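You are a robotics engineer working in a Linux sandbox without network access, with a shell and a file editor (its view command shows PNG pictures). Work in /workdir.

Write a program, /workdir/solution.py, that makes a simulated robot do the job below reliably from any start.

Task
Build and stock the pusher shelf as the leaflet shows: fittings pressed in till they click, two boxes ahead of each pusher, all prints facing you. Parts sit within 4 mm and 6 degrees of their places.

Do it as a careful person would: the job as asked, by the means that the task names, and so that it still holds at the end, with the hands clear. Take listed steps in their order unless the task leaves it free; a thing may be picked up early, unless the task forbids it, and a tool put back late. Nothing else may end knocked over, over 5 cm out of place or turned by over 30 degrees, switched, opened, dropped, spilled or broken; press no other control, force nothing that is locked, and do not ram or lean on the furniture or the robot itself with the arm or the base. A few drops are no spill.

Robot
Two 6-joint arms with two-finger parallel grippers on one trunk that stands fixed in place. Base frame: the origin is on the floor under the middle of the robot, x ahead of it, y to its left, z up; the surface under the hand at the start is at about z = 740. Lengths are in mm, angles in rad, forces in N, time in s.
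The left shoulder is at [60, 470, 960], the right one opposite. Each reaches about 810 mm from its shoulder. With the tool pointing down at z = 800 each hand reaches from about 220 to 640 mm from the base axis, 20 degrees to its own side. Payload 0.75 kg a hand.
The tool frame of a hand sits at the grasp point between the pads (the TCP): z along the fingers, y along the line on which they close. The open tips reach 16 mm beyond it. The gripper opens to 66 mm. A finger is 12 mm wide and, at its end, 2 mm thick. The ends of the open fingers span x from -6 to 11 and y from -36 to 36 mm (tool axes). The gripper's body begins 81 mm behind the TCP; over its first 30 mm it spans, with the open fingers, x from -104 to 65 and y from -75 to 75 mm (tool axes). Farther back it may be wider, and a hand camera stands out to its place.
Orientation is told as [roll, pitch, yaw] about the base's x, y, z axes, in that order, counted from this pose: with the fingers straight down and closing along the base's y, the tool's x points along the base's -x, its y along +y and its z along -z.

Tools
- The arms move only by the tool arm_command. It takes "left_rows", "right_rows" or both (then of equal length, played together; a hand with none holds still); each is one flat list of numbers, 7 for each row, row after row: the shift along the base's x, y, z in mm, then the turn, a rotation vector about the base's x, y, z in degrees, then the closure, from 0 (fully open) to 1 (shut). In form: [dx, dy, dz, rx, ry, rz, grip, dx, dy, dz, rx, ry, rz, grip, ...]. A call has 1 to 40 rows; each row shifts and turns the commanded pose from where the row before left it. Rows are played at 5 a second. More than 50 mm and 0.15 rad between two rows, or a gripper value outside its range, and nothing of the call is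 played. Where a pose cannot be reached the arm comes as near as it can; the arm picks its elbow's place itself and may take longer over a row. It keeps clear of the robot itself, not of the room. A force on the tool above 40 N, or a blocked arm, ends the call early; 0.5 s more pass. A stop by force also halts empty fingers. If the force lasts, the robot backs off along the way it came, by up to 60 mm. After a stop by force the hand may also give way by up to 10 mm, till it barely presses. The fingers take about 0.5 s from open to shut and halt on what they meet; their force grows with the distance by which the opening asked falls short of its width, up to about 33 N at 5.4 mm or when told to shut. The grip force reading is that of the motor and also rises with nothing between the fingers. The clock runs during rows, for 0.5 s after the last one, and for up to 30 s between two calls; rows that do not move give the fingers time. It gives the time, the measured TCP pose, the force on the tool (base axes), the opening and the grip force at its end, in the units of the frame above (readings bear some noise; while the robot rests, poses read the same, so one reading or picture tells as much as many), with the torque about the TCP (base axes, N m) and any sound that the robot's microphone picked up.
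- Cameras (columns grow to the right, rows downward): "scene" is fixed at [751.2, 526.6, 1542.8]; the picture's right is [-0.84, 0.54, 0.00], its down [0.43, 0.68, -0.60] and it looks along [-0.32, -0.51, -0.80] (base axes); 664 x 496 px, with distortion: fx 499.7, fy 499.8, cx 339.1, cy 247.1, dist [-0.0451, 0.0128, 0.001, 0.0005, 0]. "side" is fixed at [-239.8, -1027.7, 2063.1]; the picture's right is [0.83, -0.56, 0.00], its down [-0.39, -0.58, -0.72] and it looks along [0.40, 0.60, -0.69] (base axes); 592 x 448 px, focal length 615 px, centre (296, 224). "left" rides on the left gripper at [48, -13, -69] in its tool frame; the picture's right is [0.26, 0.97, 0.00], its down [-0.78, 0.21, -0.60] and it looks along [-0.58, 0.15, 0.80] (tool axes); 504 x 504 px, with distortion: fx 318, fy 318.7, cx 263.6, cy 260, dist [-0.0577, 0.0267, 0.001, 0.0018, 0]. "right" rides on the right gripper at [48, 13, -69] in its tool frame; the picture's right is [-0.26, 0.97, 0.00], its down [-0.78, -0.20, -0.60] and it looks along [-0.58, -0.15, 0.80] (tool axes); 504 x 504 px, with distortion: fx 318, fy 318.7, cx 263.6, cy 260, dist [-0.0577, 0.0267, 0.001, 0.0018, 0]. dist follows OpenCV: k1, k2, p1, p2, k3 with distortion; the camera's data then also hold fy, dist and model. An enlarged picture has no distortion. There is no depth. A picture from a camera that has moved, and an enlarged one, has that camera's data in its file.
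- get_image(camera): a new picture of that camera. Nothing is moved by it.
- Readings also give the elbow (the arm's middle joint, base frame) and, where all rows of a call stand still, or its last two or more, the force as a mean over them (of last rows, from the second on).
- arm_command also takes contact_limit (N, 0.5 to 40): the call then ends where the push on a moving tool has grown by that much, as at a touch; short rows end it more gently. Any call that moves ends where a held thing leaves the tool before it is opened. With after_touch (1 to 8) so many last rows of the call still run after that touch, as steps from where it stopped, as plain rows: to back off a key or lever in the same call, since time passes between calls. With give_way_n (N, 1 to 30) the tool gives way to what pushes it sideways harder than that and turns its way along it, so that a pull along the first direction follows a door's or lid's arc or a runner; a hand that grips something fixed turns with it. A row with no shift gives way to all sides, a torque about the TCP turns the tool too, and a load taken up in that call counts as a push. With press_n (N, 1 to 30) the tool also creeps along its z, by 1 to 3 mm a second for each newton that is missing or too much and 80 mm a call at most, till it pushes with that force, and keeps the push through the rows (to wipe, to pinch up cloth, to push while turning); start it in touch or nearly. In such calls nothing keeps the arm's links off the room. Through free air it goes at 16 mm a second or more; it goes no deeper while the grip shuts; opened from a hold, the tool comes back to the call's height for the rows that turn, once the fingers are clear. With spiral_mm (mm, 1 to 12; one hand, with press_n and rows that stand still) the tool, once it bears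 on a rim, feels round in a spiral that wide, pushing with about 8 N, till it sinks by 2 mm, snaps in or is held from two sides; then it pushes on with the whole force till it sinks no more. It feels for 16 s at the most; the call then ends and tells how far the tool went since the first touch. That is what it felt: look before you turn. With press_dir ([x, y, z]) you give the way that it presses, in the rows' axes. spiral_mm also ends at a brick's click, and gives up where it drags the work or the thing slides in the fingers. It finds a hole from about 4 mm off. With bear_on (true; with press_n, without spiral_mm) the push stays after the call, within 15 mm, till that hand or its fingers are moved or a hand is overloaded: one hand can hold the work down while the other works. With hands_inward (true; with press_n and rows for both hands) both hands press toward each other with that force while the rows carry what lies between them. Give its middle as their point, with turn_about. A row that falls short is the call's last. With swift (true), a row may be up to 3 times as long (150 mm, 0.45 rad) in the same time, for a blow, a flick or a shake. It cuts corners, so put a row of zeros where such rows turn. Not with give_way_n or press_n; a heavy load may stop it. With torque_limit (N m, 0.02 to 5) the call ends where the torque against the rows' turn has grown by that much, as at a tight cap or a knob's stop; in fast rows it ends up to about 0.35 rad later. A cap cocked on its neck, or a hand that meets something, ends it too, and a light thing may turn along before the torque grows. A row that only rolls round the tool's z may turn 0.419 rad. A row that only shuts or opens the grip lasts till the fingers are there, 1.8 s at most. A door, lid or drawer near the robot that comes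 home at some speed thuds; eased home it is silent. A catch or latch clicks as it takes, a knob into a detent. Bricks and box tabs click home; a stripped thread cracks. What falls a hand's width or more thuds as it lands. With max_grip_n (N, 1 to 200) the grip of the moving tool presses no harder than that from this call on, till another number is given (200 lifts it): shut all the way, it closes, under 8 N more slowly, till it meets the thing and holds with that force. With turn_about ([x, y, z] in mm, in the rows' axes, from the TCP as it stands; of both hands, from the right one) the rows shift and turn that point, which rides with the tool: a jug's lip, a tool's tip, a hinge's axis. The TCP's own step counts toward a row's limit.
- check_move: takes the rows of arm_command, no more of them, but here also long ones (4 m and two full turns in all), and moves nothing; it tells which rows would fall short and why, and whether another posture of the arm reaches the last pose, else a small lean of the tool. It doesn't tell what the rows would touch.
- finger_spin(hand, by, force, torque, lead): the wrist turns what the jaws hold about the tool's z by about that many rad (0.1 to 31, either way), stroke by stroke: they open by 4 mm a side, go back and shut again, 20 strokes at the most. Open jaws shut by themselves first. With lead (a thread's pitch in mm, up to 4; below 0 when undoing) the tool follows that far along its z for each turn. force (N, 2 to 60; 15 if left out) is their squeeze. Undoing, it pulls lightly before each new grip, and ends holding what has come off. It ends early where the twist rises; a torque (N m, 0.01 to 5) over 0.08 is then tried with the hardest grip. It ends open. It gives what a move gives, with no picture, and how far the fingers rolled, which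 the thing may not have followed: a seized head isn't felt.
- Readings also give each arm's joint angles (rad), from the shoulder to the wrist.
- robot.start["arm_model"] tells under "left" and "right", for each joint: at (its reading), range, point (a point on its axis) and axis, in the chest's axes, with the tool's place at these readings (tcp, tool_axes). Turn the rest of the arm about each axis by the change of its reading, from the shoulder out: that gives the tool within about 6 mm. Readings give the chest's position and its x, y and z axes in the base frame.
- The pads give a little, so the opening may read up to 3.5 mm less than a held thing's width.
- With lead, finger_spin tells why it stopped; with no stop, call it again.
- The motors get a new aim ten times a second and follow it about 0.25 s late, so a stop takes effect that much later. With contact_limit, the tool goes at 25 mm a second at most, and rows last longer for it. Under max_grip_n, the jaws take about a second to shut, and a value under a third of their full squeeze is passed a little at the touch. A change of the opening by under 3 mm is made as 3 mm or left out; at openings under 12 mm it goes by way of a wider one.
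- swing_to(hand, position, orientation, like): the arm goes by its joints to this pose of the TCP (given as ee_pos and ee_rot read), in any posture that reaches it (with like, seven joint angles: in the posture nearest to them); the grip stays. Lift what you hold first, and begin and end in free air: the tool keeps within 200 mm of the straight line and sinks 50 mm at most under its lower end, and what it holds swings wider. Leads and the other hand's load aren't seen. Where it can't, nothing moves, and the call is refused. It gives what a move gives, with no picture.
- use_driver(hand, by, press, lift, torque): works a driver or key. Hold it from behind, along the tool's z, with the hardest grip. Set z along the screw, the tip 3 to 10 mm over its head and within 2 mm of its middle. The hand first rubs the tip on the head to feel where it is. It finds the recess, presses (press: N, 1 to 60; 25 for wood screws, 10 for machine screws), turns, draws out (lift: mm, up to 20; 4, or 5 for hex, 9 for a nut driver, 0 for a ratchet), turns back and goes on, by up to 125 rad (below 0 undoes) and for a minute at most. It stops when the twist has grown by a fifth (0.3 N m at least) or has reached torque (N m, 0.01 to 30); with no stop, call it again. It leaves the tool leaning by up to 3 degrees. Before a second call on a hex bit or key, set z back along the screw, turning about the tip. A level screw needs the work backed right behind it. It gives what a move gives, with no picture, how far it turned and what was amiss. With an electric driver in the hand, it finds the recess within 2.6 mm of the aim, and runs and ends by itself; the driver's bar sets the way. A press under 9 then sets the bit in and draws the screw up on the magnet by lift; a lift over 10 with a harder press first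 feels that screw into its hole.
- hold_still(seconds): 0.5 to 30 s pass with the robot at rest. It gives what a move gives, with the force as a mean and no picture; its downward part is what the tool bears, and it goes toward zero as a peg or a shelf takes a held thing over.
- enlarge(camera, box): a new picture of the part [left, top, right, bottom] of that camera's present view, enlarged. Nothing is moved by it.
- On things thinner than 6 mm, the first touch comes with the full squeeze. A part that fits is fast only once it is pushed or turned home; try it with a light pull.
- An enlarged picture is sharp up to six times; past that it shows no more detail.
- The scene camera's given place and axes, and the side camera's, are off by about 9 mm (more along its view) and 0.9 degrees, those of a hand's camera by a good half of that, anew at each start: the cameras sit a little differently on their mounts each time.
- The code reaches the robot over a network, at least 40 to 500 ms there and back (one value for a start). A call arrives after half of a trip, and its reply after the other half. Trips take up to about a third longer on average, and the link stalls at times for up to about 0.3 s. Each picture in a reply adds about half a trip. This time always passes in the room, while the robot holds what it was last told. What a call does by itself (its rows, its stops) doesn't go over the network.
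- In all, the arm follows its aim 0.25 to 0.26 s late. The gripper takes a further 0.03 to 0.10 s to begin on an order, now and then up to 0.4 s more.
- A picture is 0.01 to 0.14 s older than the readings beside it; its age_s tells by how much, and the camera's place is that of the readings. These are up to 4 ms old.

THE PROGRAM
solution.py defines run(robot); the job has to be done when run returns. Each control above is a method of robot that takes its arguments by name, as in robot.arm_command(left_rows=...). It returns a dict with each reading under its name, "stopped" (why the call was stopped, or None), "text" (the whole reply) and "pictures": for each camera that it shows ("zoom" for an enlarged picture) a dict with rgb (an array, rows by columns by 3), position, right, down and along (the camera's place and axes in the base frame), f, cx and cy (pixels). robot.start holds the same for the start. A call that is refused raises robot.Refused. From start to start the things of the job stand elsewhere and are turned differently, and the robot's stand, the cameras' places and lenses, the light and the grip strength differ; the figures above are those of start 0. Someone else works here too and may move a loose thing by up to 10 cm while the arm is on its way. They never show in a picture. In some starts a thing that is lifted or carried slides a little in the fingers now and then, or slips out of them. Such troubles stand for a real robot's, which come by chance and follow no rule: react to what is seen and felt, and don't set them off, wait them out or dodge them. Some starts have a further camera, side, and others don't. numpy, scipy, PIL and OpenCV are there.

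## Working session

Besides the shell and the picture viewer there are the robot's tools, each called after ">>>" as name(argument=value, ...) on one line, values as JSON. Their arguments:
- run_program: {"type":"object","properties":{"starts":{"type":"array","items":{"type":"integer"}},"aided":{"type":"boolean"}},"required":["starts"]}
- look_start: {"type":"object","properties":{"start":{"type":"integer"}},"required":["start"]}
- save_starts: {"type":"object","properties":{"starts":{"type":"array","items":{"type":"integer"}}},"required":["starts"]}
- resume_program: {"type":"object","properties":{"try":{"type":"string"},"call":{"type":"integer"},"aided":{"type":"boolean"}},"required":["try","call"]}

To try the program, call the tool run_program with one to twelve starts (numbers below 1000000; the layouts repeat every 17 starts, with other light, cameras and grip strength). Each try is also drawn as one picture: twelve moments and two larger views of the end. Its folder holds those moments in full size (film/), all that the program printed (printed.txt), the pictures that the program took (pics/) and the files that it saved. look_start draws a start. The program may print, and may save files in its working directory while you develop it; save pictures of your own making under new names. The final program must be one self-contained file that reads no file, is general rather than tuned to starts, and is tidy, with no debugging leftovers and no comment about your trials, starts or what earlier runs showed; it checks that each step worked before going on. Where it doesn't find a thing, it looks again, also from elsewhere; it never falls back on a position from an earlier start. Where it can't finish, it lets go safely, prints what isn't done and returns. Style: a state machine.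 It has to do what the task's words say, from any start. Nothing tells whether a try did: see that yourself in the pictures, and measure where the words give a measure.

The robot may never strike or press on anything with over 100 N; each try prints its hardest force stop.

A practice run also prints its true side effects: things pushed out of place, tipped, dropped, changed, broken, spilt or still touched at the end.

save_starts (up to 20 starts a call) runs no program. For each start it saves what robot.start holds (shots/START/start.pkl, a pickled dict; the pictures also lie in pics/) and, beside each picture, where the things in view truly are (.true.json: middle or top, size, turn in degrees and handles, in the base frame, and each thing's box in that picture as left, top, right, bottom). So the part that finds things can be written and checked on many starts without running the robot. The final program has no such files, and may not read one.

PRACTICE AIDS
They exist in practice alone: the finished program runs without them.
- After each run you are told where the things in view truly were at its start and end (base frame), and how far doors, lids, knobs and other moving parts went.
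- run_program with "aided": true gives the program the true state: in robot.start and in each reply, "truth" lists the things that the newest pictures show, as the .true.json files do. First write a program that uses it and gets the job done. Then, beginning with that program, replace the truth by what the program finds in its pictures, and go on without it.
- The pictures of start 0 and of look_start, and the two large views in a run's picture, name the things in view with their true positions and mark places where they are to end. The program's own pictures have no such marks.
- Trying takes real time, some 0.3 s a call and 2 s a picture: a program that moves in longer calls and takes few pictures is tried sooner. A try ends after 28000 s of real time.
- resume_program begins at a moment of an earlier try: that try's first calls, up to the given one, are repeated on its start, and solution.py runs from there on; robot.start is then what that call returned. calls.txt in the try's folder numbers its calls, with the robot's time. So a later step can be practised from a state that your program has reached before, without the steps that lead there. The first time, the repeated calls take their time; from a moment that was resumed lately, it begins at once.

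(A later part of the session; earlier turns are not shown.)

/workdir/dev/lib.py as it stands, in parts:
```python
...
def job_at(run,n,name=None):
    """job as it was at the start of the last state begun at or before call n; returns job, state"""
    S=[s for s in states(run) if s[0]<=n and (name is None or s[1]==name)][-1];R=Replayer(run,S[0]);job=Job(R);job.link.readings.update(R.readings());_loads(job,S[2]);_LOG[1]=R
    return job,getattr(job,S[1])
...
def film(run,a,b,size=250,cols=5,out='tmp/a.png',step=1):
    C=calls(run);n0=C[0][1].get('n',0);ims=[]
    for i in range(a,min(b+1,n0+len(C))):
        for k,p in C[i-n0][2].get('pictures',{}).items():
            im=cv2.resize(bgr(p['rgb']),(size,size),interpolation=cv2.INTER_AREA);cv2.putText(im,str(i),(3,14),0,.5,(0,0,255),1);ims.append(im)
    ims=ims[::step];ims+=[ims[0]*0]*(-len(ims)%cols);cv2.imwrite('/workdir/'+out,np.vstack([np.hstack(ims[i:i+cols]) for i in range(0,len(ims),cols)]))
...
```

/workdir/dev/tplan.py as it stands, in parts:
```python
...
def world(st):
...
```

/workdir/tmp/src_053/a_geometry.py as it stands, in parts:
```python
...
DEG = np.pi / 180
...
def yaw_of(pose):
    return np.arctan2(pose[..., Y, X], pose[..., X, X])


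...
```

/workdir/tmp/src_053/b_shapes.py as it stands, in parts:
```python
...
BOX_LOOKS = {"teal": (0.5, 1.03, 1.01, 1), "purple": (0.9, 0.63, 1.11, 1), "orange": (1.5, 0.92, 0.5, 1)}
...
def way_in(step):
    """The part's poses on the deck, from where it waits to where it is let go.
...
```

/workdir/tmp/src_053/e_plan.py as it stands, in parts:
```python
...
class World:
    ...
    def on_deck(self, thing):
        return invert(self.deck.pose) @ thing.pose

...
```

```bash
cd /workdir; export OMP_NUM_THREADS=1 OPENBLAS_NUM_THREADS=1; sed -n 462,479p runs/053_start99/log.txt | cut -c1-200; sed -n 562,572p runs/053_start99/log.txt | cut -c1-200; sed -n 120,200p dev/lib.py; cat src/d_arm.py
```

```text
      try 46 [-2.5 -0.   0. ]      try 37 [-2.   0.2  0. ]      try 27 [0. 0. 0.]      try 46 [ -1.7 -13.6   0. ]      try 46 [-3.4 13.5  0. ]      try 29 [0. 0. 0.]      try 27 [0. 0. 0.]      try 46
[745 t=1349] stock 
    748 home_in 2 moves left [ -0.4  -1.8 -15.6]
    750 measure de43 pu74 or75 fe59 di33 di73 di57 di67 tr61 tr74 tr71 d=[0.6 1.4 0.  0.  0.  0. ] drift [ 2  0  1 -1  5  1] [-1  2  1  6 -1  3] hand [ 0.2  0.1  0.7  0.6 -0.8  0.4] 1.0s
      try 43 [-0.3  2.6  0. ]      try 37 [0.9 0.8 0. ]      try 32 [ 2.7 -6.8  0. ]      try 35 [ 3.3 -6.7  0. ]      try 43 [-1.3 16.2  0. ]      try 27 [0. 0. 0.]      try 22 [0. 0. 0.]      try 31
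      sight [  0.3 -31.8  61.7  -0.4  -0.9   0.4]
    755 ease F [5.2 4.5 9. ] tip [ 451.6 -137.8  887.1]
    755 home_in 4 moves left [  0.3  -0.9 -15.5]
    757 measure de43 pu74 or75 fe62 di32 di71 di59 di67 tr60 tr76 tr72 d=[-0.4  0.1  0.   0.   0.   0.1] drift [ 3  0  1 -1  5  0] [0 2 0 5 1 4] hand [ 0.2  0.2  0.3  1.2 -2.4  0.3] 1.1s
      try 43 [-0.4  2.2  0. ]      try 38 [1.1 0.2 0. ]      try 32 [ 2.4 -7.5  0. ]      try 43 [  0.6 -11.4   0. ]      try 36 [-2.2 14.8  0. ]      try 26 [0. 0. 0.]      try 24 [0. 0. 0.]      try
      sight [  0.6 -31.8  61.6  -0.5  -1.6  -0.1]
    760 ease F [ 1.   0.6 13.1] tip [ 450.4 -139.9  886.9]
    760 home_in 2 moves left [  0.6   0.3 -15.6]
    767 ease F [-2.6 -3.3  9.4] tip [ 486.3 -137.5  878.5]
    767 home_in 5 moves left [ 1.1  0.9 -7.1]
    769 measure de43 pu77 or21 fe69 di42 di63 di61 di66 tr64 tr63 tr74 d=[-1.1 -0.9  0.   0.   0.  -0.2] drift [2 0 0 2 9 5] [1 1 1 6 2 3] hand [ 0.1 -0.2  0.1  0.8 -2.5  0.1] 1.2s
      try 41 [-0.1  1.8  0. ]      try 34 [ 1.4 -0.3  0. ]      try 32 [ 2.9 -8.   0. ]      try 32 [1.9 5.4 0. ]      try 38 [-2.9 14.   0. ]      try 25 [0. 0. 0.]      try 24 [0. 0. 0.]      try 31
      sight [ 0.9  4.4 53.5  0.1  0.   0.3]
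      try 53 [-1.2  1.1  0. ][914 t=1678] choose 
[914 t=1678] read_box 
    916 measure or90 de44 fe29 di0 di45 di0 tr0 tr47 tr0 d=[ 0.8  1.1 -0.  -0.7 -0.3 -0.3] drift [ 1 -1  0 -2  4  0] 0.2s
    918 measure or82 de44 fe34 di52 di65 di70 di65 tr67 tr64 tr48 d=[-0.2  0.1  0.1  1.3  0.3 -0.7] drift [0 2 1 7 2 1] 0.3s
[918 t=1695] choose 
[918 t=1695] reach orange first orange box score 9 at [ 408.  -154.   775.3] legs [('right', 28, 75), ('left', 48, 98), ('right', 28, 0)]
      try 83 [ 1.1  0.5 -1.2]    921 measure or83 de77 fe78 di0 di24 di0 tr0 tr0 d=[-1.2 -0.1  0.1  0.2  0.3 -0.1] drift [-1 -1  0  3  4  0] 0.1s
    924 measure or88 de67 fe82 di0 di54 di0 tr0 tr0 d=[ 0.9  0.4 -0.4 -0.1  0.   0. ] drift [ 0 -1  0  2  0  0] 0.2s
    926 home_in 2 moves left [0.5 0.1 1.2]
    927 home_in 0 moves left [-0.3 -0.2 -1.5]
[927 t=1708] pick 
        return f
def job_at(run,n,name=None):
    """job as it was at the start of the last state begun at or before call n; returns job, state"""
    S=[s for s in states(run) if s[0]<=n and (name is None or s[1]==name)][-1];R=Replayer(run,S[0]);job=Job(R);job.link.readings.update(R.readings());_loads(job,S[2]);_LOG[1]=R
    return job,getattr(job,S[1])
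def load_sv(st):
    V,K=pickle.load(open(f'/workdir/tmp/sv{st}.pkl','rb'));L=[]
    for d in V:
        v=View.__new__(View);v.__dict__.update(d);v.image=v.image.astype(np.float32);v.others=NOTHING;L.append(v)
    return L,[Thing(*k) for k in K]

def upto(run,n,name=None,nth=1):
    """replays the state that holds call n up to the nth measure made at or after call n; returns job, views, freedoms, reaches"""
    job,st=job_at(run,n-1,name);inner=job.eyes.measure;box=[]
    def measure(views,fr,reaches,*a):
        if job.link.robot.n>=n:
            box.append((views,fr,reaches))
            if len(box)==nth: raise StopIteration
        return inner(views,fr,reaches,*a)
    job.eyes.measure=measure
    try: st()
    except StopIteration as e:
        if not box: print('stopped early',e,job.link.robot.n)
    del job.eyes.measure
    return (job,*box[-1])
def show(job,views,things=None,k=1,out='tmp/a.png'):
    things=things or [t for t in job.world.things if t.kind!='leaflet']
    cv2.imwrite('/workdir/'+out,np.hstack([overlay(v,things,k,[t for t in job.world.things if t not in things]) for v in views]))
def film(run,a,b,size=250,cols=5,out='tmp/a.png',step=1):
    C=calls(run);n0=C[0][1].get('n',0);ims=[]
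    for i in range(a,min(b+1,n0+len(C))):
        for k,p in C[i-n0][2].get('pictures',{}).items():
            im=cv2.resize(bgr(p['rgb']),(size,size),interpolation=cv2.INTER_AREA);cv2.putText(im,str(i),(3,14),0,.5,(0,0,255),1);ims.append(im)
    ims=ims[::step];ims+=[ims[0]*0]*(-len(ims)%cols);cv2.imwrite('/workdir/'+out,np.vstack([np.hstack(ims[i:i+cols]) for i in range(0,len(ims),cols)]))
def sights(run,n,name):
    """replays a state; gives (call, views, snapshot of things) after each confirm"""
    job,st=job_at(run,n,name);inner=job.eyes.confirm;out=[]
    def confirm(views,*things,**k):
        try: inner(views,*things,**k)
        finally: out.append((job.link.robot.n,[copy.copy(v) for v in views],[copy.copy(t) for t in job.world.things],[job.world.things.index(t) for t in things]))
    job.eyes.confirm=confirm
    try: st()
    except (Trouble,StopIteration) as e: print('ended',e)
    return out
def panel(S,out='tmp/a.png',size=504,plain=False):
    rows=[]
    for n,views,things,idx in S:
        t=things[idx[-1]];row=[]
        for v in views:
            for shown in ([[]] if plain else [])+[[t]]:
                im=cv2.resize(overlay(v,shown,1,[u for u in things if u is not t]),(size,size),interpolation=cv2.INTER_AREA);cv2.putText(im,str(n),(3,14),0,.5,(0,0,255),1);row.append(im)
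        rows.append(np.hstack(row))
    cv2.imwrite('/workdir/'+out,np.vstack(rows))
class _NoRobot:
    start={};Refused=ZeroDivisionError
def load_sight(d):
    R=_NoRobot();R.start=d['rd'];job=Job(R);_loads(job,d['job']);V=[]
    for x in d['views']:
        v=View.__new__(View);v.__dict__.update(x);v.image=cv2.imdecode(x['image'],1);o=job.arms[OTHER[v.side]];v.others=arm_blocks(o.side,o.joints,o.width);V.append(v)
    return job,V,[job.world.things[i] for i in d['things']]
def all_sights(*runs): return [d for f in sorted(glob.glob('/workdir/tmp/sights_*.pkl')) if not runs or any(r in f for r in runs) for d in pickle.load(open(f,'rb'))]
def views_between(job,C,a,b):
    """the plain hand views among the calls a..b, with the job's usual offsets"""
    V=[]
    for arm in job.arms.values(): arm.offsets=arm.usual_offsets
    for i in range(a,min(b+1,len(C))):
        n,kw,r=C[i];job.link.readings.update({k:v for k,v in r.items() if k not in('pictures','truth')})
        if n=='get_image':
            arm=job.arms[kw['camera']];V.append(View(r['pictures'][arm.side],arm))
    return V
def load_drop(d):
    job,V,_=load_sight(dict(d,things=[]));return job,V
def all_drops(): return pickle.load(open('/workdir/tmp/drops.pkl','rb'))


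# -------------------------------------------------------------------------------------------------- arms

Load = namedtuple("Load", "thing grip pose")
LEVER = np.array([1, 1, 1, 200, 200, 200])


def squared(pose, grip):
    """A thing's pose in the tool frame, once the fingers have centred it and squared it up between them."""
    pinch = shift(*apply(grip.pose, TIP))
    slip = difference(invert(grip.pose) @ pinch, pose @ pinch) * [1, 0, 1, 0, 1, 0]
    return shift(*TIP) @ twist(slip) @ shift(*-TIP) @ invert(grip.pose)


class Link:
    """The robot's controls, with its newest readings and what it has heard."""

    def __init__(self, robot):
        self.robot = robot
        self.readings = dict(robot.start)
        self.clicks = 0

    def call(self, control, **arguments):
        try:
            reply = getattr(self.robot, control)(**arguments)
        except self.robot.Refused as refusal:
            raise Trouble(f"{control} was refused: {refusal}") from refusal
        self.readings.update(reply)
        self.clicks += any(sound in str(reply.get("heard")) for sound in ("snap", "click"))
        return reply


class Arm:
    """One arm.  Its joints and its tool are the true ones: the readings plus the calibrated offsets.

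    A joint rests below the motor's aim by its sag, and trails it by its play, so the aim is kept count of.
    """

    SAG = np.array([0, -18, -11, 0, 1, 0]) * 1e-3
    PLAY = np.array([4, 13, 7, 2.5, 1.5, 5]) * 1e-3
    STIFFNESS = np.array([200.0, 265.0, 227.0, 40.0, 37.0, 25.0])

    def __init__(self, link, side):
        self.link, self.side = link, side
        self.offsets = self.usual_offsets = np.zeros(6)
        self.aim, self.burden = self.read_joints, np.zeros(6)
        self.closure = 0.0
        self.load = None
        along = unit(np.array([-0.577, 0.1526 * SIGN[side], 0.8024]))
        right = unit(np.array([0.1526 * SIGN[side], 0.577, 0.0]))
        self.mount = make_pose(np.array([right, np.cross(along, right), along]).T, [47.9, -12.7 * SIGN[side], -69.1])

    def reading(self, name):
        return np.array(self.link.readings[f"{self.side}_{name}"], float)

    @property
    def read_joints(self):
        rotation = Rotation.from_euler("xyz", self.reading("ee_rot")).as_matrix()
        return solve_joints(self.side, make_pose(rotation, self.reading("ee_pos")) @ TOOL_DOWN)

    @property
    def joints(self):
        return self.read_joints + self.offsets

    @property
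    def lead(self):
        return self.aim - self.read_joints

    @property
    def tool(self):
        return tool_pose(self.side, self.joints)

    @property
    def width(self):
        return float(self.reading("width"))

    @property
    def is_bearing(self):
        return self.reading("contact_force")[Z] > 9

    @property
    def holding(self):
        """Whether the fingers still have the width of their load between them."""
        return self.load is not None and max(0.6, self.load.grip.width - 4) < self.width < self.load.grip.width + 3

    def blocks(self, joints=None):
        """The arm with its load, now or at other joint angles."""
        joints = self.joints if joints is None else joints
        body = arm_blocks(self.side, joints, self.width)
        return body + self.load.thing.shape.hull.at(tool_pose(self.side, joints) @ self.load.pose) if self.load else body

    def send(self, rows, **options):
        """Plays rows of shifts and turns; a stop, a pose out of reach or a lost load is trouble."""
        for first in range(0, len(rows), 40):
            flat = [float(value) for row in rows[first:first + 40] for value in (*row, self.closure)]
            reply = self.link.call("arm_command", **{f"{self.side}_rows": flat}, **options)
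            short, lost = "out of reach" in reply["text"] and not options, self.load and not self.holding
            expected = options or self.burden.any() and "left the tool" in str(reply["stopped"])
            if reply["stopped"] or short or lost or options:
                self.aim, self.burden = self.read_joints - self.SAG * bool(reply["stopped"]), np.zeros(6)
            if self.load:
                self.load.thing.pose = self.tool @ self.load.pose
            if lost:
                raise Trouble(f"the {self.load.thing.kind} has left the {self.side} hand")
            if short:
                raise Trouble(f"the {self.side} arm cannot reach that far")
            if reply["stopped"] and not expected:
                raise Trouble(f"the {self.side} arm was stopped: {reply['stopped']}")

    def play(self, aims, stride):
        """Moves the motors' aim through joint angles."""
        rows, aims = [], [self.aim, *(np.array(aims) - self.offsets)]
        for first, last in zip(aims, aims[1:]):
            for count in itertools.count(1):
                poses = tool_pose(self.side, np.linspace(first, last, count + 1) + self.SAG)
                steps = difference(poses[:-1], poses[1:])
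                if norm(steps[:, :3]).max() <= stride and norm(steps[:, 3:]).max() <= min(0.14, stride / 200):
                    break
            rows += list(steps / [1, 1, 1, DEG, DEG, DEG]) + [np.zeros(6)] * (stride > 30)
        self.aim = aims[-1]
        self.send(rows + [np.zeros(6)] * (1 + (stride > 10)))

    def follow(self, path, stride=45.0, free=True):
        """Moves through joint angles, leading each joint by its play; a free move also corrects the count of the aim."""
        self.offsets = self.usual_offsets + (self.offsets - self.usual_offsets) * np.exp(-norm(path[-1] - self.joints) ** 2)
        mark, lead, aims = self.joints, np.clip(self.lead, -self.PLAY, self.PLAY), []
        for joints in path:
            moving = abs(joints - mark) > 0.001
            mark, lead = np.where(moving, joints, mark), np.where(moving, np.sign(joints - mark) * self.PLAY, lead)
            aims.append(joints + lead)
        self.play(aims, stride)
        if free:
            self.aim = self.aim - np.clip(0.45 * (path[-1] - self.joints), -stride / 1500, stride / 1500)

    def line_to(self, goal, stride):
        path = solve_joints(self.side, between(self.tool, goal, int(norm(difference(self.tool, goal) * LEVER) / stride) + 1))
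        if joint_room(path[1:]).min() < min(-0.15, joint_room(path[0])):
            raise Trouble(f"the {self.side} arm cannot reach that far")
        return path[1:]

    def go_straight(self, goal, stride=20.0, free=True):
        self.follow(self.line_to(goal, stride), stride * 1.2, free)

    def haul(self, goal):
        """Moves the tool in a straight line and keeps up the force that it exerts."""
        self.play(self.line_to(goal, 10.0) + self.lead, 12.0)

    def home_in(self, goal, point=TIP, tolerance=1.0, tries=3, height_weight=0.7):
        """Brings a point of the tool frame, and the yaw, to their goal; gives what is left.

        Small errors are taken up by the wrist and the shoulder alone, as the other joints stick.  Where the
        tool bears on something, it goes no lower.
        """
        weights, wanted_place = np.array([1, 1, height_weight, 70]), apply(goal, point)
        for attempt in itertools.count():
            if self.is_bearing:
                goal = shift(z=max((apply(self.tool, point) - apply(goal, point))[Z], 0)) @ goal
            error = difference(self.tool @ shift(*point), goal @ shift(*point))[[0, 1, 2, 5]]
            if abs(error * weights).max() < tolerance or attempt == tries:
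                if self.is_bearing:
                    self.ease()
                return wanted_place - apply(self.tool, point)
            if norm(error[:2]) > 3:
                change = solve_joints(self.side, goal) - self.joints
            else:
                slopes = jacobian(self.side, self.joints, point)[[0, 1, 2, 5]]
                used, wanted = ([1, 3, 4, 5], [0, 1, 2, 3]) if abs(error * weights)[Z] > 0.7 * tolerance else ([3, 4, 5], [0, 1, 3])
                change = np.zeros(6)
                change[used] = np.linalg.solve(slopes[wanted][:, used], error[wanted])
            self.follow([self.joints + change], 8.0)

    def rise(self, height):
        self.go_straight(raised(self.side, self.tool, height))

    def back_off(self):
        """Draws an empty hand back along its fingers, and lifts a full one, as far as the joints allow."""
        ways = ((0, 50), (25, 40)) if self.load else ((65, 0), (40, 30), (0, 60))
        goals = [raised(self.side, self.tool @ shift(z=-back), height) for back, height in ways]
        self.go_straight(max(goals, key=lambda goal: min(joint_room(solve_joints(self.side, goal)), -0.05)))

    def strain(self, force, point=TIP):
        """How far each motor has to aim beyond its joint for a point to press down with this force."""
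        return jacobian(self.side, self.joints, point)[Z] * -force / 1000 / self.STIFFNESS

    def push(self, force, point=TIP):
        """Leans on a point with this much more downward force."""
        self.play([self.joints + self.lead + self.strain(force, point)], 4.0)

    def press(self, limit, point=TIP):
        """Pushes down harder and harder, till something clicks, the force is at its limit or the tool slides off."""
        clicks, start = self.link.clicks, self.tool
        for _ in range(int(limit / 5) + 2):
            if self.link.clicks > clicks or self.reading("contact_force")[Z] > limit - 2 or norm((self.tool - start)[:3, 3]) > 18:
                break
            self.push(5, point)

    def touch_down(self):
        """Lowers the tool till it sinks no more."""
        for _ in range(4):
            height = self.tool[Z, 3]
            self.go_straight(shift(z=-3) @ self.tool, 4.0, free=False)
            if self.tool[Z, 3] > height - 1.2:
                break
        if self.is_bearing:
            self.ease()

    def take_weight(self, force):
        """Pulls up with this force, and from then on counts that pull as sag."""
        self.go_straight(shift(z=1) @ self.tool, 4.0, free=False)
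        aim = self.aim
        self.push(-force)
        self.aim, self.burden = aim, self.aim - aim

    def feel_in(self, force):
        """Feels round for the opening that the load stands on the rim of; if it finds none, the push stays."""
        self.send([np.zeros(6)], press_n=force, spiral_mm=4, press_dir=[0, 0, -1])
        if not self.link.readings["stopped"]:
            self.aim = self.aim + self.strain(force + 4)

    def ease(self):
        """Takes back the force that the tool exerts."""
        self.aim, self.burden = self.aim + self.burden, np.zeros(6)
        self.play([self.joints], 10.0)

    def open_to(self, width):
        closure = float(np.clip(1 - width / FULL_OPENING, 0, 1))
        if closure != self.closure:
            self.closure = closure
            self.send([np.zeros(6)])

    def take(self, thing, grip):
        self.open_to(0)
        self.load = Load(thing, grip, squared(invert(self.tool) @ thing.pose, grip))
        if not self.holding:
            raise Trouble(f"the {self.side} hand has missed the {thing.kind}")
        thing.base = None

    def let_go(self, play):
        self.load = None
        self.open_to(self.width + play)
```

```bash
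cd /workdir; export OMP_NUM_THREADS=1 OPENBLAS_NUM_THREADS=1; python3 - <<'EOF'
exec(open('/workdir/dev/lib.py').read())
film('053_start99',740,830,size=330,cols=4)
job,st=job_at('053_start99',746)
for t in job.world.things:
    if t.kind in BOX_LOOKS or t.kind in('deck','stand'): print(t.kind,job.world.on_deck(t)[:3,3],yaw_of(job.world.on_deck(t))/DEG,t.base is not None)
print(job.way_in()[:,:3,3])
EOF
cat src/e_plan.py
```

```text
deck [0. 0. 0.] -2.418908339984565e-15 False
purple [-570.1 -105.7    0. ] -146.45930866846368 False
teal [-70.2 -25.2  20.2] -2.418908339984565e-15 True
stand [-281.7 -152.4    0. ] -1.1840039433185376 False
orange [-451.3 -106.8    0. ] -10.524304380013941 False
orange [  -1.4 -116.1   -0. ] 85.84665355385768 False
purple [-17.1 -83.2 142.7] -1.0926879057381653 False
teal [-68.  -53.   20.1] 0.21406168808750148 True
[[-14.1 -84.   66. ]
 [-14.1 -48.   66. ]
 [-14.1 -49.   21. ]]


# ---------------------------------------------------------------------------------------------- planning

BUILDER, HELPER = "right", "left"
OTHER = {"left": "right", "right": "left"}
HOME = {side: solve_joints(side, shift(330, 400 * SIGN[side], 1040) @ TOOL_DOWN) for side in SIGN}
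FACING_ROBOT = -90 * DEG
UNFIT = -1000.0

Leg = namedtuple("Leg", "side grip target")
Plan = namedtuple("Plan", "score thing step legs")


def levelled(tools):
    """Tool poses rolled about the fingertips until these are nearly at one height, and kept above the table."""
    roll = np.arctan(tools[..., Z, Y] / np.minimum(tools[..., Z, Z], -1e-6))
    tips = tools @ shift(*TIP) @ turn(X, np.clip(roll, -3.5 * DEG, 3.5 * DEG) - roll)
    lowest = tips[..., Z, 3] - 4.8 * abs(tips[..., Z, X]) - 25 * abs(tips[..., Z, Y])
    return shift(z=np.maximum(TABLE - 1 - lowest, 0)) @ tips @ shift(*-TIP)


def one_grip(family, index):
    return family._replace(pose=family.pose[index], merit=family.merit[index])


class World:
    """Where everything is, and what the arms can do among it."""

    def __init__(self, arms):
        self.arms = arms
        self.deck = self.stand = None
        self.things = []
        self.bounds = np.array([[200.0, -520.0], [850.0, 580.0]])
        self.random = np.random.default_rng(0)
        self.setbacks = 0

    @property
    def holders(self):
        return {arm.load.thing: arm for arm in self.arms.values() if arm.load}

    @property
    def built(self):
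        return [thing for thing in self.things if thing.base and thing.base is self.deck]

    @property
    def loose(self):
        """The parts that are still to be built in and that no hand holds."""
        wanted = {step.kind for step in STEPS}
        return [thing for thing in self.things if thing.kind in wanted and thing not in (*self.built, *self.holders)]

    def local_pose(self, thing):
        """A thing's pose in the frame of what carries it: a tool, a base or the table."""
        return self.holders[thing].load.pose if thing in self.holders else thing.seat if thing.base else thing.pose

    def likely_pose(self, thing):
        """The same before a new look: fingers and slots hold a thing straight, whatever the last look told."""
        if thing in self.holders:
            return squared(self.holders[thing].load.pose, self.holders[thing].load.grip)
        return IN_STAND[thing.kind] if thing.base and thing.base is self.stand else self.local_pose(thing)

    def set_local_poses(self, poses):
        """Sets such poses, and moves held and seated things along with what carries them."""
        for thing, pose in poses.items():
            thing.pose = pose
        for thing, arm in self.holders.items():
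            arm.load = arm.load._replace(pose=poses.get(thing, arm.load.pose))
            thing.pose = arm.tool @ arm.load.pose
        for thing in self.things:
            if thing.base:
                thing.put_on(thing.base, poses.get(thing, thing.seat))

    def on_deck(self, thing):
        return invert(self.deck.pose) @ thing.pose

    def expect_in_stand(self, kinds):
        for kind in kinds:
            self.things.append(Thing(kind, None))
            self.things[-1].put_on(self.stand, IN_STAND[kind])

    def has_room_for(self, thing):
        """Whether a thing could be where it seems to be: not inside another one, nor behind the leaflet's foot."""
        boards = [other for other in self.things if other.kind == "leaflet"]
        places = [apply(invert(board.pose), thing.middle) for board in boards]
        return (thing.hull.gap(join([other.hull for other in self.things if other not in boards]), 5) > -3
                and not any(abs(x) < 210 and y > -5 for x, y, _ in places))

    def obstacles(self, *left_out):
        """The things, what may stand beyond them to either side, and the plate that the arms stand on."""
        (_, right), (_, left) = self.bounds
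        beyond = blocks(BLACK, (200, 1000, right - 400, right - 45, TABLE, TABLE + 90),
                        (200, 1000, left + 45, left + 400, TABLE, TABLE + 40))
        return join([thing.hull for thing in self.things if thing not in (*left_out, *self.holders)]) + beyond + ROBOT_PLATE

    # -- single poses and ways between them

    def rate(self, side, ways, opening, obstacles, touched=None):
        """How good each way (a row of tool poses) is: the room around the hand, in the joints, and little lean.

        After repeated setbacks chance has a say, so that the same way is not tried over and over.
        """
        joints = solve_joints(side, ways)
        room = joint_room(joints).min(1)
        scores = np.full(len(ways), UNFIT)
        fit_ones = np.flatnonzero((room > 0) & (ways[:, :, Z, Z].max(1) < -0.6))
        body = arm_blocks(side, joints[fit_ones], opening)
        gap = body.gap(obstacles, 8).min(1, initial=8)
        clear = (gap > 0.5) & (HAND.at(ways[fit_ones]).gap(TABLE_TOP + self.deck.hull, 6).min(1, initial=6) > 5)
        if touched:
            clear &= body.gap(touched, 2).min(1, initial=2) > 1
        lean = np.arccos(-ways[fit_ones, -1, Z, Z].clip(-1, 1))
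        scores[fit_ones] = np.where(clear, 4 * np.sqrt(abs(gap)) + 20 * np.minimum(room[fit_ones], 0.3) - 7 * lean, UNFIT)
        return scores + self.random.normal(0, 0.7 * np.clip(self.setbacks - 1, 0, 3), len(scores))

    def route(self, arm, goal):
        """Joint angles that lead the arm clear of everything to its goal, or None."""
        side, start = arm.side, arm.joints
        obstacles = self.obstacles() + TABLE_TOP + self.arms[OTHER[side]].blocks().grown(20)
        ends = np.array([start, goal])
        tools, end_gaps = tool_pose(side, ends), arm.blocks(ends).gap(obstacles, 25)

        def is_clear(first, last, care):
            joints = np.linspace(first, last, int(abs(last - first).max() / 0.03) + 2)
            away = norm(apply(tool_pose(side, joints), TIP)[:, None] - apply(tools, TIP))
            needed = np.minimum(18 * care, (end_gaps - 3 + 0.25 * care * away).min(1))
            return (arm.blocks(joints).gap(obstacles, 20) >= needed).all()

        def exits(end, tool, care):
            options = solve_joints(side, np.array([raised(side, tool @ shift(z=-back), height) for back, height
                                                   in ((0, 40), (0, 90), (0, 150), (80, 0), (80, 70))]))
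            return [end] + [joints for joints in options if joint_room(joints) > -0.1 and is_clear(end, joints, care)]

        for care in (1, 0.45):
            pairs = list(itertools.product(*(exits(end, tool, care) for end, tool in zip(ends, tools))))
            ways = [[start, first, *via, last, goal] for first, last in pairs
                    for via in ([], [HOME[side]], [(HOME[side] + (first + last) / 2) / 2])]
            for way in sorted(ways, key=lambda way: norm(np.diff(way, axis=0) * [3, 3, 3, 1, 1, 0.5]).sum()):
                if all(is_clear(first, last, care) for first, last in zip(way[1:-2], way[2:-1])):
                    return [last for first, last in zip(way, way[1:]) if abs(last - first).max() > 1e-4] or [goal]
        return None

    def viewpoint(self, arm, target, azimuth, elevation, distance, roll=0.0, points=None, face=DOWN, also=NOTHING):
        """Joint angles from which the hand's camera sees the target about as asked: these points, and a face not edge on."""
        tried = np.array(list(itertools.product((0, -15, 15, -30, 30, -50, 50), (0, -10, 10, -20, 20), (0, -50, 50, 110), (0, -35, 35))))
        azimuths, elevations, distances, rolls = (tried + (azimuth, elevation, distance, roll)).T
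        cameras = (shift(*target) @ turn(Z, azimuths * DEG) @ turn(Y, elevations * DEG) @ shift(x=-distances)
                   @ turn(X, rolls * DEG) @ turn(Y, -18 * DEG) @ make_pose([[0, 0, 1], [1, 0, 0], [0, 1, 0]], (0, 0, 0)))
        joints = solve_joints(arm.side, cameras @ invert(arm.mount))
        costs = norm(tried * [1, 1.3, 0.25, 0.6]) + 400 * np.maximum(0.35 - abs(unit(cameras[:, :3, 3] - target) @ face), 0)
        obstacles = self.obstacles() + TABLE_TOP + also.grown(15)
        best, least = None, np.inf
        for k in (k for k in np.argsort(costs) if joint_room(joints[k]) > 0.08):
            if costs[k] >= least:
                break
            if arm.blocks(joints[k]).gap(obstacles, 31) > 30:
                hidden = 0
                if points is not None:
                    rays = points - cameras[k, :3, 3]
                    scene = join([thing.parts for thing in self.things]) + also
                    hidden = (scene.trace(cameras[k, :3, 3], unit(rays))[0] < norm(rays) - 3).mean()
                if costs[k] + 120 * hidden < least and (also is NOTHING or self.route(arm, joints[k])):
                    best, least = joints[k], costs[k] + 120 * hidden
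        return best

    def touch(self, side, thing, point, slide=(0, 0, 0)):
        """The best grip, with its merit, for the shut fingertips to press on a point of a thing and slide it."""
        place = apply(thing.pose, point)
        toward = np.arctan2(*(place - SHOULDER[side])[1::-1])
        way, lean, spin = np.array(list(itertools.product((0, -30, 30), range(0, 51, 5), range(0, 360, 20)))).T * DEG
        tips = turn(Z, toward + way) @ turn(Y, -lean) @ turn(Z, spin) @ TOOL_DOWN
        tools = shift(*place) @ tips @ shift(4.8 * np.clip(tips[:, Z, X] / 0.1, -1, 1)) @ shift(*-TIP)
        under = thing.shape.hull.at(shift(z=-4) @ thing.pose)
        scores = self.rate(side, np.stack([shift(z=30) @ tools, tools], 1), 0, self.obstacles(thing, self.deck), under)
        scores += np.minimum(self.rate(side, shift(*slide) @ tools[:, None], 0, self.obstacles(thing, self.deck)), 0)
        thinnest = thing.shape.hull.halves[-1, :2].argmin()
        across = abs(tools[:, :3, Y] @ thing.pose[:3, thinnest])
        if thing.kind == "track":
            scores += 8 * across
        elif thing.shape.hull.halves[-1, thinnest] < 3 and thing.pose[Z, Z] > 0.9:
            scores += UNFIT * (across > 0.45)
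        scores -= 8 * lean + 0.5 * abs(solve_joints(side, tools)[:, 5] - self.arms[side].joints[5])
        return Grip(invert(thing.pose) @ tools[scores.argmax()], 0, 0, scores.max())

    # -- grips

    def pick_scores(self, side, thing, pose, wanted=None):
        """For each family of grips, how well each (wanted) one takes the thing at this pose.

        Where it lies on the deck or the stand, the fingertips may come down on these as on the table.
        """
        floors = [self.deck, self.stand] * Thing(thing.kind, pose).is_propped * (not thing.base)
        scores, obstacles = [], self.obstacles(thing, *floors) + join([floor.hull for floor in floors]).at(shift(z=-6))
        for k, family in enumerate(GRIPS[thing.kind]):
            tools = pose @ family.pose
            slant = abs(tools[:, Z, Y])
            chosen = (slant < 0.55) & (tools[:, Z, Z] < -0.6) & (True if wanted is None else wanted[k] > UNFIT / 2)
            ways = shift(z=np.array([50, 22, 0])) @ levelled(tools[chosen])[:, None]
            scores.append(np.full(len(tools), UNFIT))
            scores[k][chosen] = ((family.merit - 30 * np.maximum(slant - 0.15, 0))[chosen]
                                 + self.rate(side, ways, family.opening, obstacles, thing.shape.hull.at(pose)))
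        return scores

    def best_pick(self, thing, pose, sides=SIGN):
        return max(scores.max() for side in sides for scores in self.pick_scores(side, thing, pose))

    def seat_scores(self, thing, step, flip):
        """For each family of grips, how well each one brings the thing to its seat."""
        poses = self.deck.pose @ way_in(step) @ turn(Z, flip)
        yielding = [other for other in self.built if (step.kind, other.kind) == ("fence", "track")
                    or step.kind == "strip" or step.kind in BOX_LOOKS and abs(other.seat - step.seat)[X, 3] < 5]
        obstacles = self.obstacles(thing, self.deck, *yielding)
        scores = [np.full(len(family.pose), UNFIT) for family in GRIPS[thing.kind]]
        for k, family in enumerate(GRIPS[thing.kind][:2 if thing.kind == "track" else 1]):
            scores[k] = family.merit + self.rate(BUILDER, poses @ family.pose[:, None], family.width + 7, obstacles)
        return scores

    @staticmethod
    def best_grip(thing, *score_lists):
        sums = [sum(scores) for scores in zip(*score_lists)]
        k = int(np.argmax([scores.max() for scores in sums]))
        return sums[k].max(), one_grip(GRIPS[thing.kind][k], sums[k].argmax())

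    @staticmethod
    def good_grips(thing, scores, count):
        ranked = sorted(((score, k, i) for k, family in enumerate(scores) for i, score in enumerate(family)
                         if score > UNFIT / 2), reverse=True)
        return [(score, one_grip(GRIPS[thing.kind][k], i)) for score, k, i in ranked[:count]]

    # -- whole transfers

    def spots(self, thing, up, obstacles, sides):
        """Free places within these arms' reach where the thing could lie with a given side up, the best first."""
        places = self.random.uniform(*self.bounds, (12000, 2))
        reaches = np.array([norm(places - SHOULDER[side][:2]) for side in sides])
        yaws = self.random.integers(0, 4, len(places)) * np.pi / 2 + self.random.choice([0, 0, 0, -0.3, 0.3, 0.75], len(places))
        poses = on_table(*places.T, yaws) @ max(thing.shape.rests, key=lambda rest: rest[Z, :3] @ up)
        corners = np.array([apply(poses, corner)[:, :2] for corner in thing.shape.hull.corners().reshape(-1, 3)])
        inside = ((corners >= self.bounds[0]) & (corners <= self.bounds[1])).all((0, 2)) & (reaches.max(0) < 700)
        gaps = thing.shape.hull.at(poses[inside]).gap(obstacles, 30)
        brink = np.maximum(self.bounds[0, X] + 30 - corners[..., X].min(0), 0)
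        costs = (np.maximum(reaches, 540).sum(0) + 0.1 * norm(places - thing.pose[:2, 3]) + 1.5 * brink)[inside] - 3 * gaps
        return poses[inside][[k for k in np.argsort(costs)[:1500] if gaps[k] > 11]]

    def plan_by_table(self, thing, seats=None, keep_out=NOTHING):
        """Puts the thing down where the builder can take it for its seat; without seats, just out of the way."""
        best = Plan(UNFIT, thing, None, [])
        for side in SIGN:
            picks = self.pick_scores(side, thing, thing.pose)
            if max(map(np.max, picks)) < UNFIT / 2:
                continue
            tested = 0
            for pose in self.spots(thing, thing.pose[Z, :3], self.obstacles(thing) + keep_out, (side, BUILDER if seats else side))[:400]:
< truncated lines 264-279 >
...s(thing, -grip.pose[:3, Z], obstacles, [arm.side])):
            tools = np.array(poses).reshape(-1, 1, 4, 4) @ grip.pose
            scores = self.rate(arm.side, shift(z=np.array([50, 22, 0])) @ tools, grip.opening, obstacles)
            if scores.max(initial=UNFIT) > UNFIT / 2:
                return Plan(scores.max(), thing, None, [Leg(arm.side, grip, poses[scores.argmax()])])
        raise Trouble(f"there is no place to put the {thing.kind} down")

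    def plan_drag(self, thing):
        """Draws a flat thing with a fingertip to where a hand can take it."""
        best = Plan(UNFIT, thing, None, [])
        middle = thing.shape.hull.poses[-1, :3, 3] + thing.shape.hull.halves[-1] * np.round(thing.pose[Z, :3])
        for side, bearing, length in itertools.product(SIGN, np.arange(0, 360, 20) * DEG, (50, 90, 130, 170, 220, 280)):
            slide = length * np.array([np.cos(bearing), np.sin(bearing), 0])
            poses = between(thing.pose, shift(*slide) @ thing.pose, 8)
            gaps = thing.shape.hull.at(poses).gap(self.obstacles(thing), 25)
            score = self.best_pick(thing, poses[-1], [side]) + 0.3 * gaps[2:].min() - length / 40
            if score > best.score and gaps.min() > min(8, gaps[0] - 1):
                grip = self.touch(side, thing, middle, slide)
                if grip.merit > UNFIT / 2:
                    best = Plan(score, thing, None, [Leg(side, grip, poses)])
        return best

    def meeting(self, thing, grips):
        """The best pose in the air for the thing to pass between hands with these grips, and its score."""
        left, right = (grips[side].pose[:3, Z] for side in ("left", "right"))
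        down, across = unit(left + right), unit(right - left)
        upright = make_pose([np.cross(across, -down), across, -down], (0, 0, 0))
        middle = np.mean([apply(grip.pose, TIP) for grip in grips.values()], 0)
        x, y, yaw, pitch, roll = np.array(list(itertools.product(
            (380, 470), (-40, 40), (-0.7, -0.35, 0, 0.35, 0.7), (0, -0.35, -0.7), (-0.4, 0, 0.4)))).T
        poses = shift(x, y, TABLE + 190) @ turn(Z, yaw) @ turn(Y, pitch) @ turn(X, roll) @ upright @ shift(*-middle)
        joints = {side: solve_joints(side, (poses @ grip.pose)[:, None] @ shift(z=np.array([0, -70]))) for side, grip in grips.items()}
        room = np.minimum(*(joint_room(way).min(1) for way in joints.values()))
        for k in (k for k in np.argsort(-room)[:6] if room[k] > 0.05):
            bodies = [arm_blocks(side, joints[side][k, 0], grips[side].opening) for side in SIGN]
            if (bodies[0].gap(bodies[1], 8) > 7
                    and (bodies[0] + bodies[1] + thing.shape.hull.at(poses[k])).gap(self.obstacles(thing), 26) > 25):
                return 20 * min(room[k], 0.3), poses[k]
        return UNFIT, None

    def handovers(self, thing, giver, held, taken):
        """Ways to pass the thing from one of the held grips to one of the taken ones: score, both grips, pose."""
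        pairs = []
        for (first, give), (second, take) in itertools.product(held, taken):
            if -0.5 < give.pose[:3, Z] @ take.pose[:3, Z] < 0.62 and norm(apply(give.pose, TIP) - apply(take.pose, TIP)) > 25:
                pairs.append((first + second, give, take))
        found = []
        for score, give, take in sorted(pairs, key=lambda pair: -pair[0])[:400]:
            hands = [(fingers(grip.opening) + HAND).at(grip.pose) for grip in (give, take)]
            gap = hands[0].gap(hands[1], 25)
            if gap > 10:
                room, pose = self.meeting(thing, {giver: give, OTHER[giver]: take})
                if pose is not None:
                    found.append((score + room + 0.3 * gap - 13.5, give, take, pose))
                if len(found) > 12:
                    break
        return found

    def plan_by_hand(self, thing, step, picks, seat, flip):
        """Passes the thing from the helper to the builder; if need be from the builder to the helper first."""
        target = step.seat @ turn(Z, flip)
        finals = self.good_grips(thing, seat, 40)
        plans = [Plan(score, thing, step, [Leg(HELPER, give, pose), Leg(BUILDER, take, target)]) for score, give, take, pose
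                 in self.handovers(thing, HELPER, self.good_grips(thing, picks[HELPER], 80), finals)]
        if not plans and max(map(np.max, picks[BUILDER])) > UNFIT / 2:
            every = self.good_grips(thing, [family.merit + self.random.uniform(8, 14, len(family.merit))
                                            for family in GRIPS[thing.kind]], 400)
            for score, middle, take, second in self.handovers(thing, HELPER, every, finals[:10]):
                plans += [Plan(min(score, other) - 5, thing, step,
                               [Leg(BUILDER, give, first), Leg(HELPER, middle, second), Leg(BUILDER, take, target)])
                          for other, give, _, first in self.handovers(thing, BUILDER, self.good_grips(thing, picks[BUILDER], 40), [(12, middle)])]
        return max(plans, key=lambda plan: plan.score, default=Plan(UNFIT, thing, step, []))

    def plan_part(self, steps, things, direct_only=False):
        """The best plan to bring one of the things toward the seat of one of the steps."""
        flips = (0, np.pi) if things[0].kind in REVERSIBLE else (0,)
        seats = [(step, flip, self.seat_scores(things[0], step, flip)) for step in steps for flip in flips]
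        seats = [entry for entry in seats if max(map(np.max, entry[2])) > UNFIT / 2]
        picks = {thing: {side: self.pick_scores(side, thing, thing.pose) for side in SIGN} for thing in things}
        plans = [Plan(UNFIT, None, None, [])]
        for thing, (step, flip, seat) in itertools.product(things, seats):
            score, grip = self.best_grip(thing, picks[thing][BUILDER], seat)
            plans.append(Plan(score, thing, step, [Leg(BUILDER, grip, step.seat @ turn(Z, flip))]))
        for thing in sorted(things, key=lambda thing: -max(map(np.max, picks[thing][HELPER] + picks[thing][BUILDER]))):
            if direct_only or not seats or max(plan.score for plan in plans) > 14:
                break
            first = [entry for entry in seats if entry[0] is seats[0][0]]
            if thing.pose[Z, Z] > 0.9 and thing.kind not in IN_STAND:
                plan = self.plan_by_table(thing, [seat for _, _, seat in first])
                plans.append(plan._replace(score=plan.score - 4 - 10 * thing.moves))
            if max(plan.score for plan in plans) < 14:
                for step, flip, seat in first:
                    plan = self.plan_by_hand(thing, step, picks[thing], seat, flip)
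                    plans.append(plan._replace(score=plan.score - 8))
        if seats and not direct_only and max(plan.score for plan in plans) < UNFIT / 2:
            plans += [self.plan_drag(thing) for thing in things if thing.hull.corners()[..., Z].max() < TABLE + 20]
        best = max(plans, key=lambda plan: plan.score)
        return best if best.score > UNFIT / 2 else None

    # -- the deck's place

    @staticmethod
    def stretch(deck_poses):
        """How far the builder has to reach for the far side of the deck; a lean of the tool helps only straight ahead."""
        way = apply(deck_poses, (DIVIDER_X[0], -10, 0))[..., :2] - SHOULDER[BUILDER][:2]
        return np.maximum(norm(way), norm(way - (90, 0)) + 59)

    def deck_is_placed(self, strictly=False):
        """Whether it faces the robot within reach; once the building is under way, more is let pass."""
        stretch, askew, gap = (655, 4 * DEG, 8) if strictly or len(self.built) < 4 else (680, 12 * DEG, -5)
        return (self.stretch(self.deck.pose) < stretch and abs(wrap(yaw_of(self.deck.pose) - FACING_ROBOT)) < askew
                and self.deck.hull.gap(self.stand.hull, 20) > gap)

    def deck_way(self):
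        """Poses that slide and turn the deck to a place within reach; for each, the things in its way."""
        (x, y), yaw = self.deck.pose[:2, 3], yaw_of(self.deck.pose)
        angle = wrap(FACING_ROBOT - yaw)
        hull = self.deck.shape.hull
        fixed = join([thing.hull for thing in self.things if thing.kind in ("stand", "leaflet")])
        loose = [thing for thing in self.loose if not thing.base]
        efforts = np.array([600 if self.best_pick(thing, thing.pose) < UNFIT / 2 else 50 if thing.kind == "track" else 110 for thing in loose])
        grid = np.array(list(itertools.product(np.arange(380, 660, 12.0), np.arange(-240, 140, 15.0))))
        goals = on_table(*grid.T, FACING_ROBOT)
        ends = grid[(self.stretch(goals) < 642) & (hull.at(goals).gap(fixed, 25) > 22)]
        pivots = np.array([[x, y]])
        if abs(angle) > 12 * DEG:
            turning = hull.at(on_table(grid[:, :1], grid[:, 1:], yaw + np.linspace(0, angle, 9))).gap(fixed, 30).min(1)
            pivots = np.concatenate([pivots, grid[turning > min(12, turning.max() - 2)]])

        def way(pivot, end):
            marks = np.array([(x, y, yaw), (*pivot, yaw), (*pivot, yaw + angle), (*end, yaw + angle)])
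            marks = marks[[0, 3]] if len(pivots) == 1 else marks
            return on_table(*np.concatenate([marks[:1]] + [np.linspace(a, b, int(norm((b - a) * [1, 1, 145]) / 12) + 2)[1:]
                                                            for a, b in zip(marks, marks[1:])]).T)

        def length(pivot, end):
            return norm(pivot - (x, y)) + norm(end - pivot) + 0.8 * max(self.stretch(on_table(*end, FACING_ROBOT)), 600)

        options = [(pivot, end) for pivot in pivots for end in sorted(ends, key=lambda end: length(pivot, end))[:60 // len(pivots) + 2]]
        best, least = None, np.inf
        for pivot, end in sorted(options, key=lambda option: length(*option))[:300]:
            poses = way(pivot, end)
            swept = hull.at(poses)
            gaps = swept.gap(fixed, 8)
            if length(pivot, end) < least and gaps.min() >= min(7, gaps[0] - 1):
                gaps = np.array([swept.gap(thing.hull, 14) for thing in loose])
                blocked = gaps < np.minimum(13, gaps[:, :1] - 1)
                cost = length(pivot, end) + efforts @ blocked.any(1)
                if cost < least:
                    best, least = (poses, [[loose[i] for i in np.flatnonzero(column)] for column in blocked.T]), cost
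        if best is None:
            raise Trouble("there is no room to bring the deck within reach")
        return best

    def plan_stroke(self, poses):
        """The hand and grip that take the deck farthest along these poses, and the poses that they manage.

        Only upright fingers can turn the deck: leaning ones ride up out of its shallow pockets.
        """
        riders = join([thing.shape.hull.at(thing.seat) for thing in self.built])
        obstacles, plans = self.obstacles(self.deck, *self.built), []
        for side, family in itertools.product(SIGN, GRIPS["deck"]):
            usable = np.flatnonzero((fingers(family.opening) + HAND).at(family.pose).gap(riders, 3) > 2)
            ways = poses @ family.pose[usable, None]
            counts = np.cumprod(joint_room(solve_joints(side, ways)) > 0.05, 1).sum(1)
            marks = np.linspace(0, np.maximum(counts - 1, 0), 7, axis=1).astype(int)
            ways, ends = ways[np.arange(len(ways))[:, None], marks], poses[marks[:, -1]]
            levers, travel = apply(ways[:, 0], TIP)[:, :2] - poses[0, :2, 3], unit(ends[:, :2, 3] - poses[0, :2, 3])
            turning = np.minimum(abs(wrap(yaw_of(ends) - yaw_of(poses[0]))) / 0.4, 1)
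            leans = np.arccos(-family.pose[usable, Z, Z].clip(-1, 1))
            askew = (abs(levers[:, X] * travel[:, Y] - levers[:, Y] * travel[:, X])
                     + turning * (0.4 * norm(levers) + 320 * np.maximum(leans - 15 * DEG, 0)))
            scores = 0.5 * self.rate(side, np.concatenate([shift(z=40) @ ways[:, :1], ways], 1), family.opening, obstacles)
            scores += 14 * counts / len(poses) + family.merit[usable] - askew / 8 + UNFIT * (counts < min(4, len(poses)))
            scores += self.random.normal(0, 0.3 * min(self.deck.moves, 5), len(scores))
            plans += [Plan(scores[k], self.deck, None, [Leg(side, one_grip(family, usable[k]), poses[:counts[k]])])
                      for k in np.flatnonzero(scores > UNFIT / 4)]
        return max(plans, key=lambda plan: plan.score, default=None)

    def plan_clearing(self, things, keep_out=NOTHING):
        """Takes one of the things out of a zone, or else takes away what hems it in or fills its only place."""
        for thing in things:
            plan = self.plan_by_table(thing, keep_out=keep_out)
            if plan.score > UNFIT / 2:
                return plan
        for thing, bar in itertools.product(things, self.loose):
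            if bar is not thing and bar.moves < 2 and not bar.base and (bar.kind in BOX_LOOKS or bar.hull.gap(thing.hull, 60) < 60):
                without = copy.copy(self)
                without.things = [other for other in self.things if other is not bar]
                wish = without.plan_by_table(thing, keep_out=keep_out)
                if wish.score > UNFIT / 2:
                    places = [thing.shape.hull.at(pose).grown(15) for pose in (thing.pose, wish.legs[0].target)]
                    plan = self.plan_by_table(bar, keep_out=keep_out + join(places))
                    if plan.score > UNFIT / 2:
                        return plan
        return None

    def plan_tidying(self, steps):
        """Takes the topmost part that lies on other things: to its seat if it is due, or else to a free place."""
        for thing in sorted((thing for thing in self.loose if thing.is_propped), key=lambda thing: -thing.middle[Z]):
            due = thing.kind == steps[0].kind and self.deck_is_placed()
            plan = due and self.plan_part(steps, [thing]) or self.plan_clearing([thing])
            if plan:
                return plan
        return None

    def plan_deck(self, track_steps):
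        """What to do next to get the deck to its place: slide it, or clear its way."""
        poses, blockers = self.deck_way()
        free = next((k for k, things in enumerate(blockers) if things), len(poses))
        if free == len(poses):
            return self.plan_stroke(poses)
        in_the_way = list(dict.fromkeys(thing for things in blockers for thing in things))
        tracks = [thing for thing in in_the_way if thing.kind == "track"]
        squared = abs(wrap(yaw_of(poses[0]) - FACING_ROBOT)) < 6 * DEG
        seating = self.plan_part(track_steps, tracks, direct_only=True) if tracks and squared else None
        if seating and seating.score > 25:
            return seating
        swept = join([self.deck.shape.hull.at(pose).grown(4) for pose in (*poses[::2], poses[-1])])
        return (self.plan_clearing(in_the_way, swept) or free > 4 and self.plan_stroke(poses[:free - 1])
                or seating or tracks and self.plan_part(track_steps, tracks))
```

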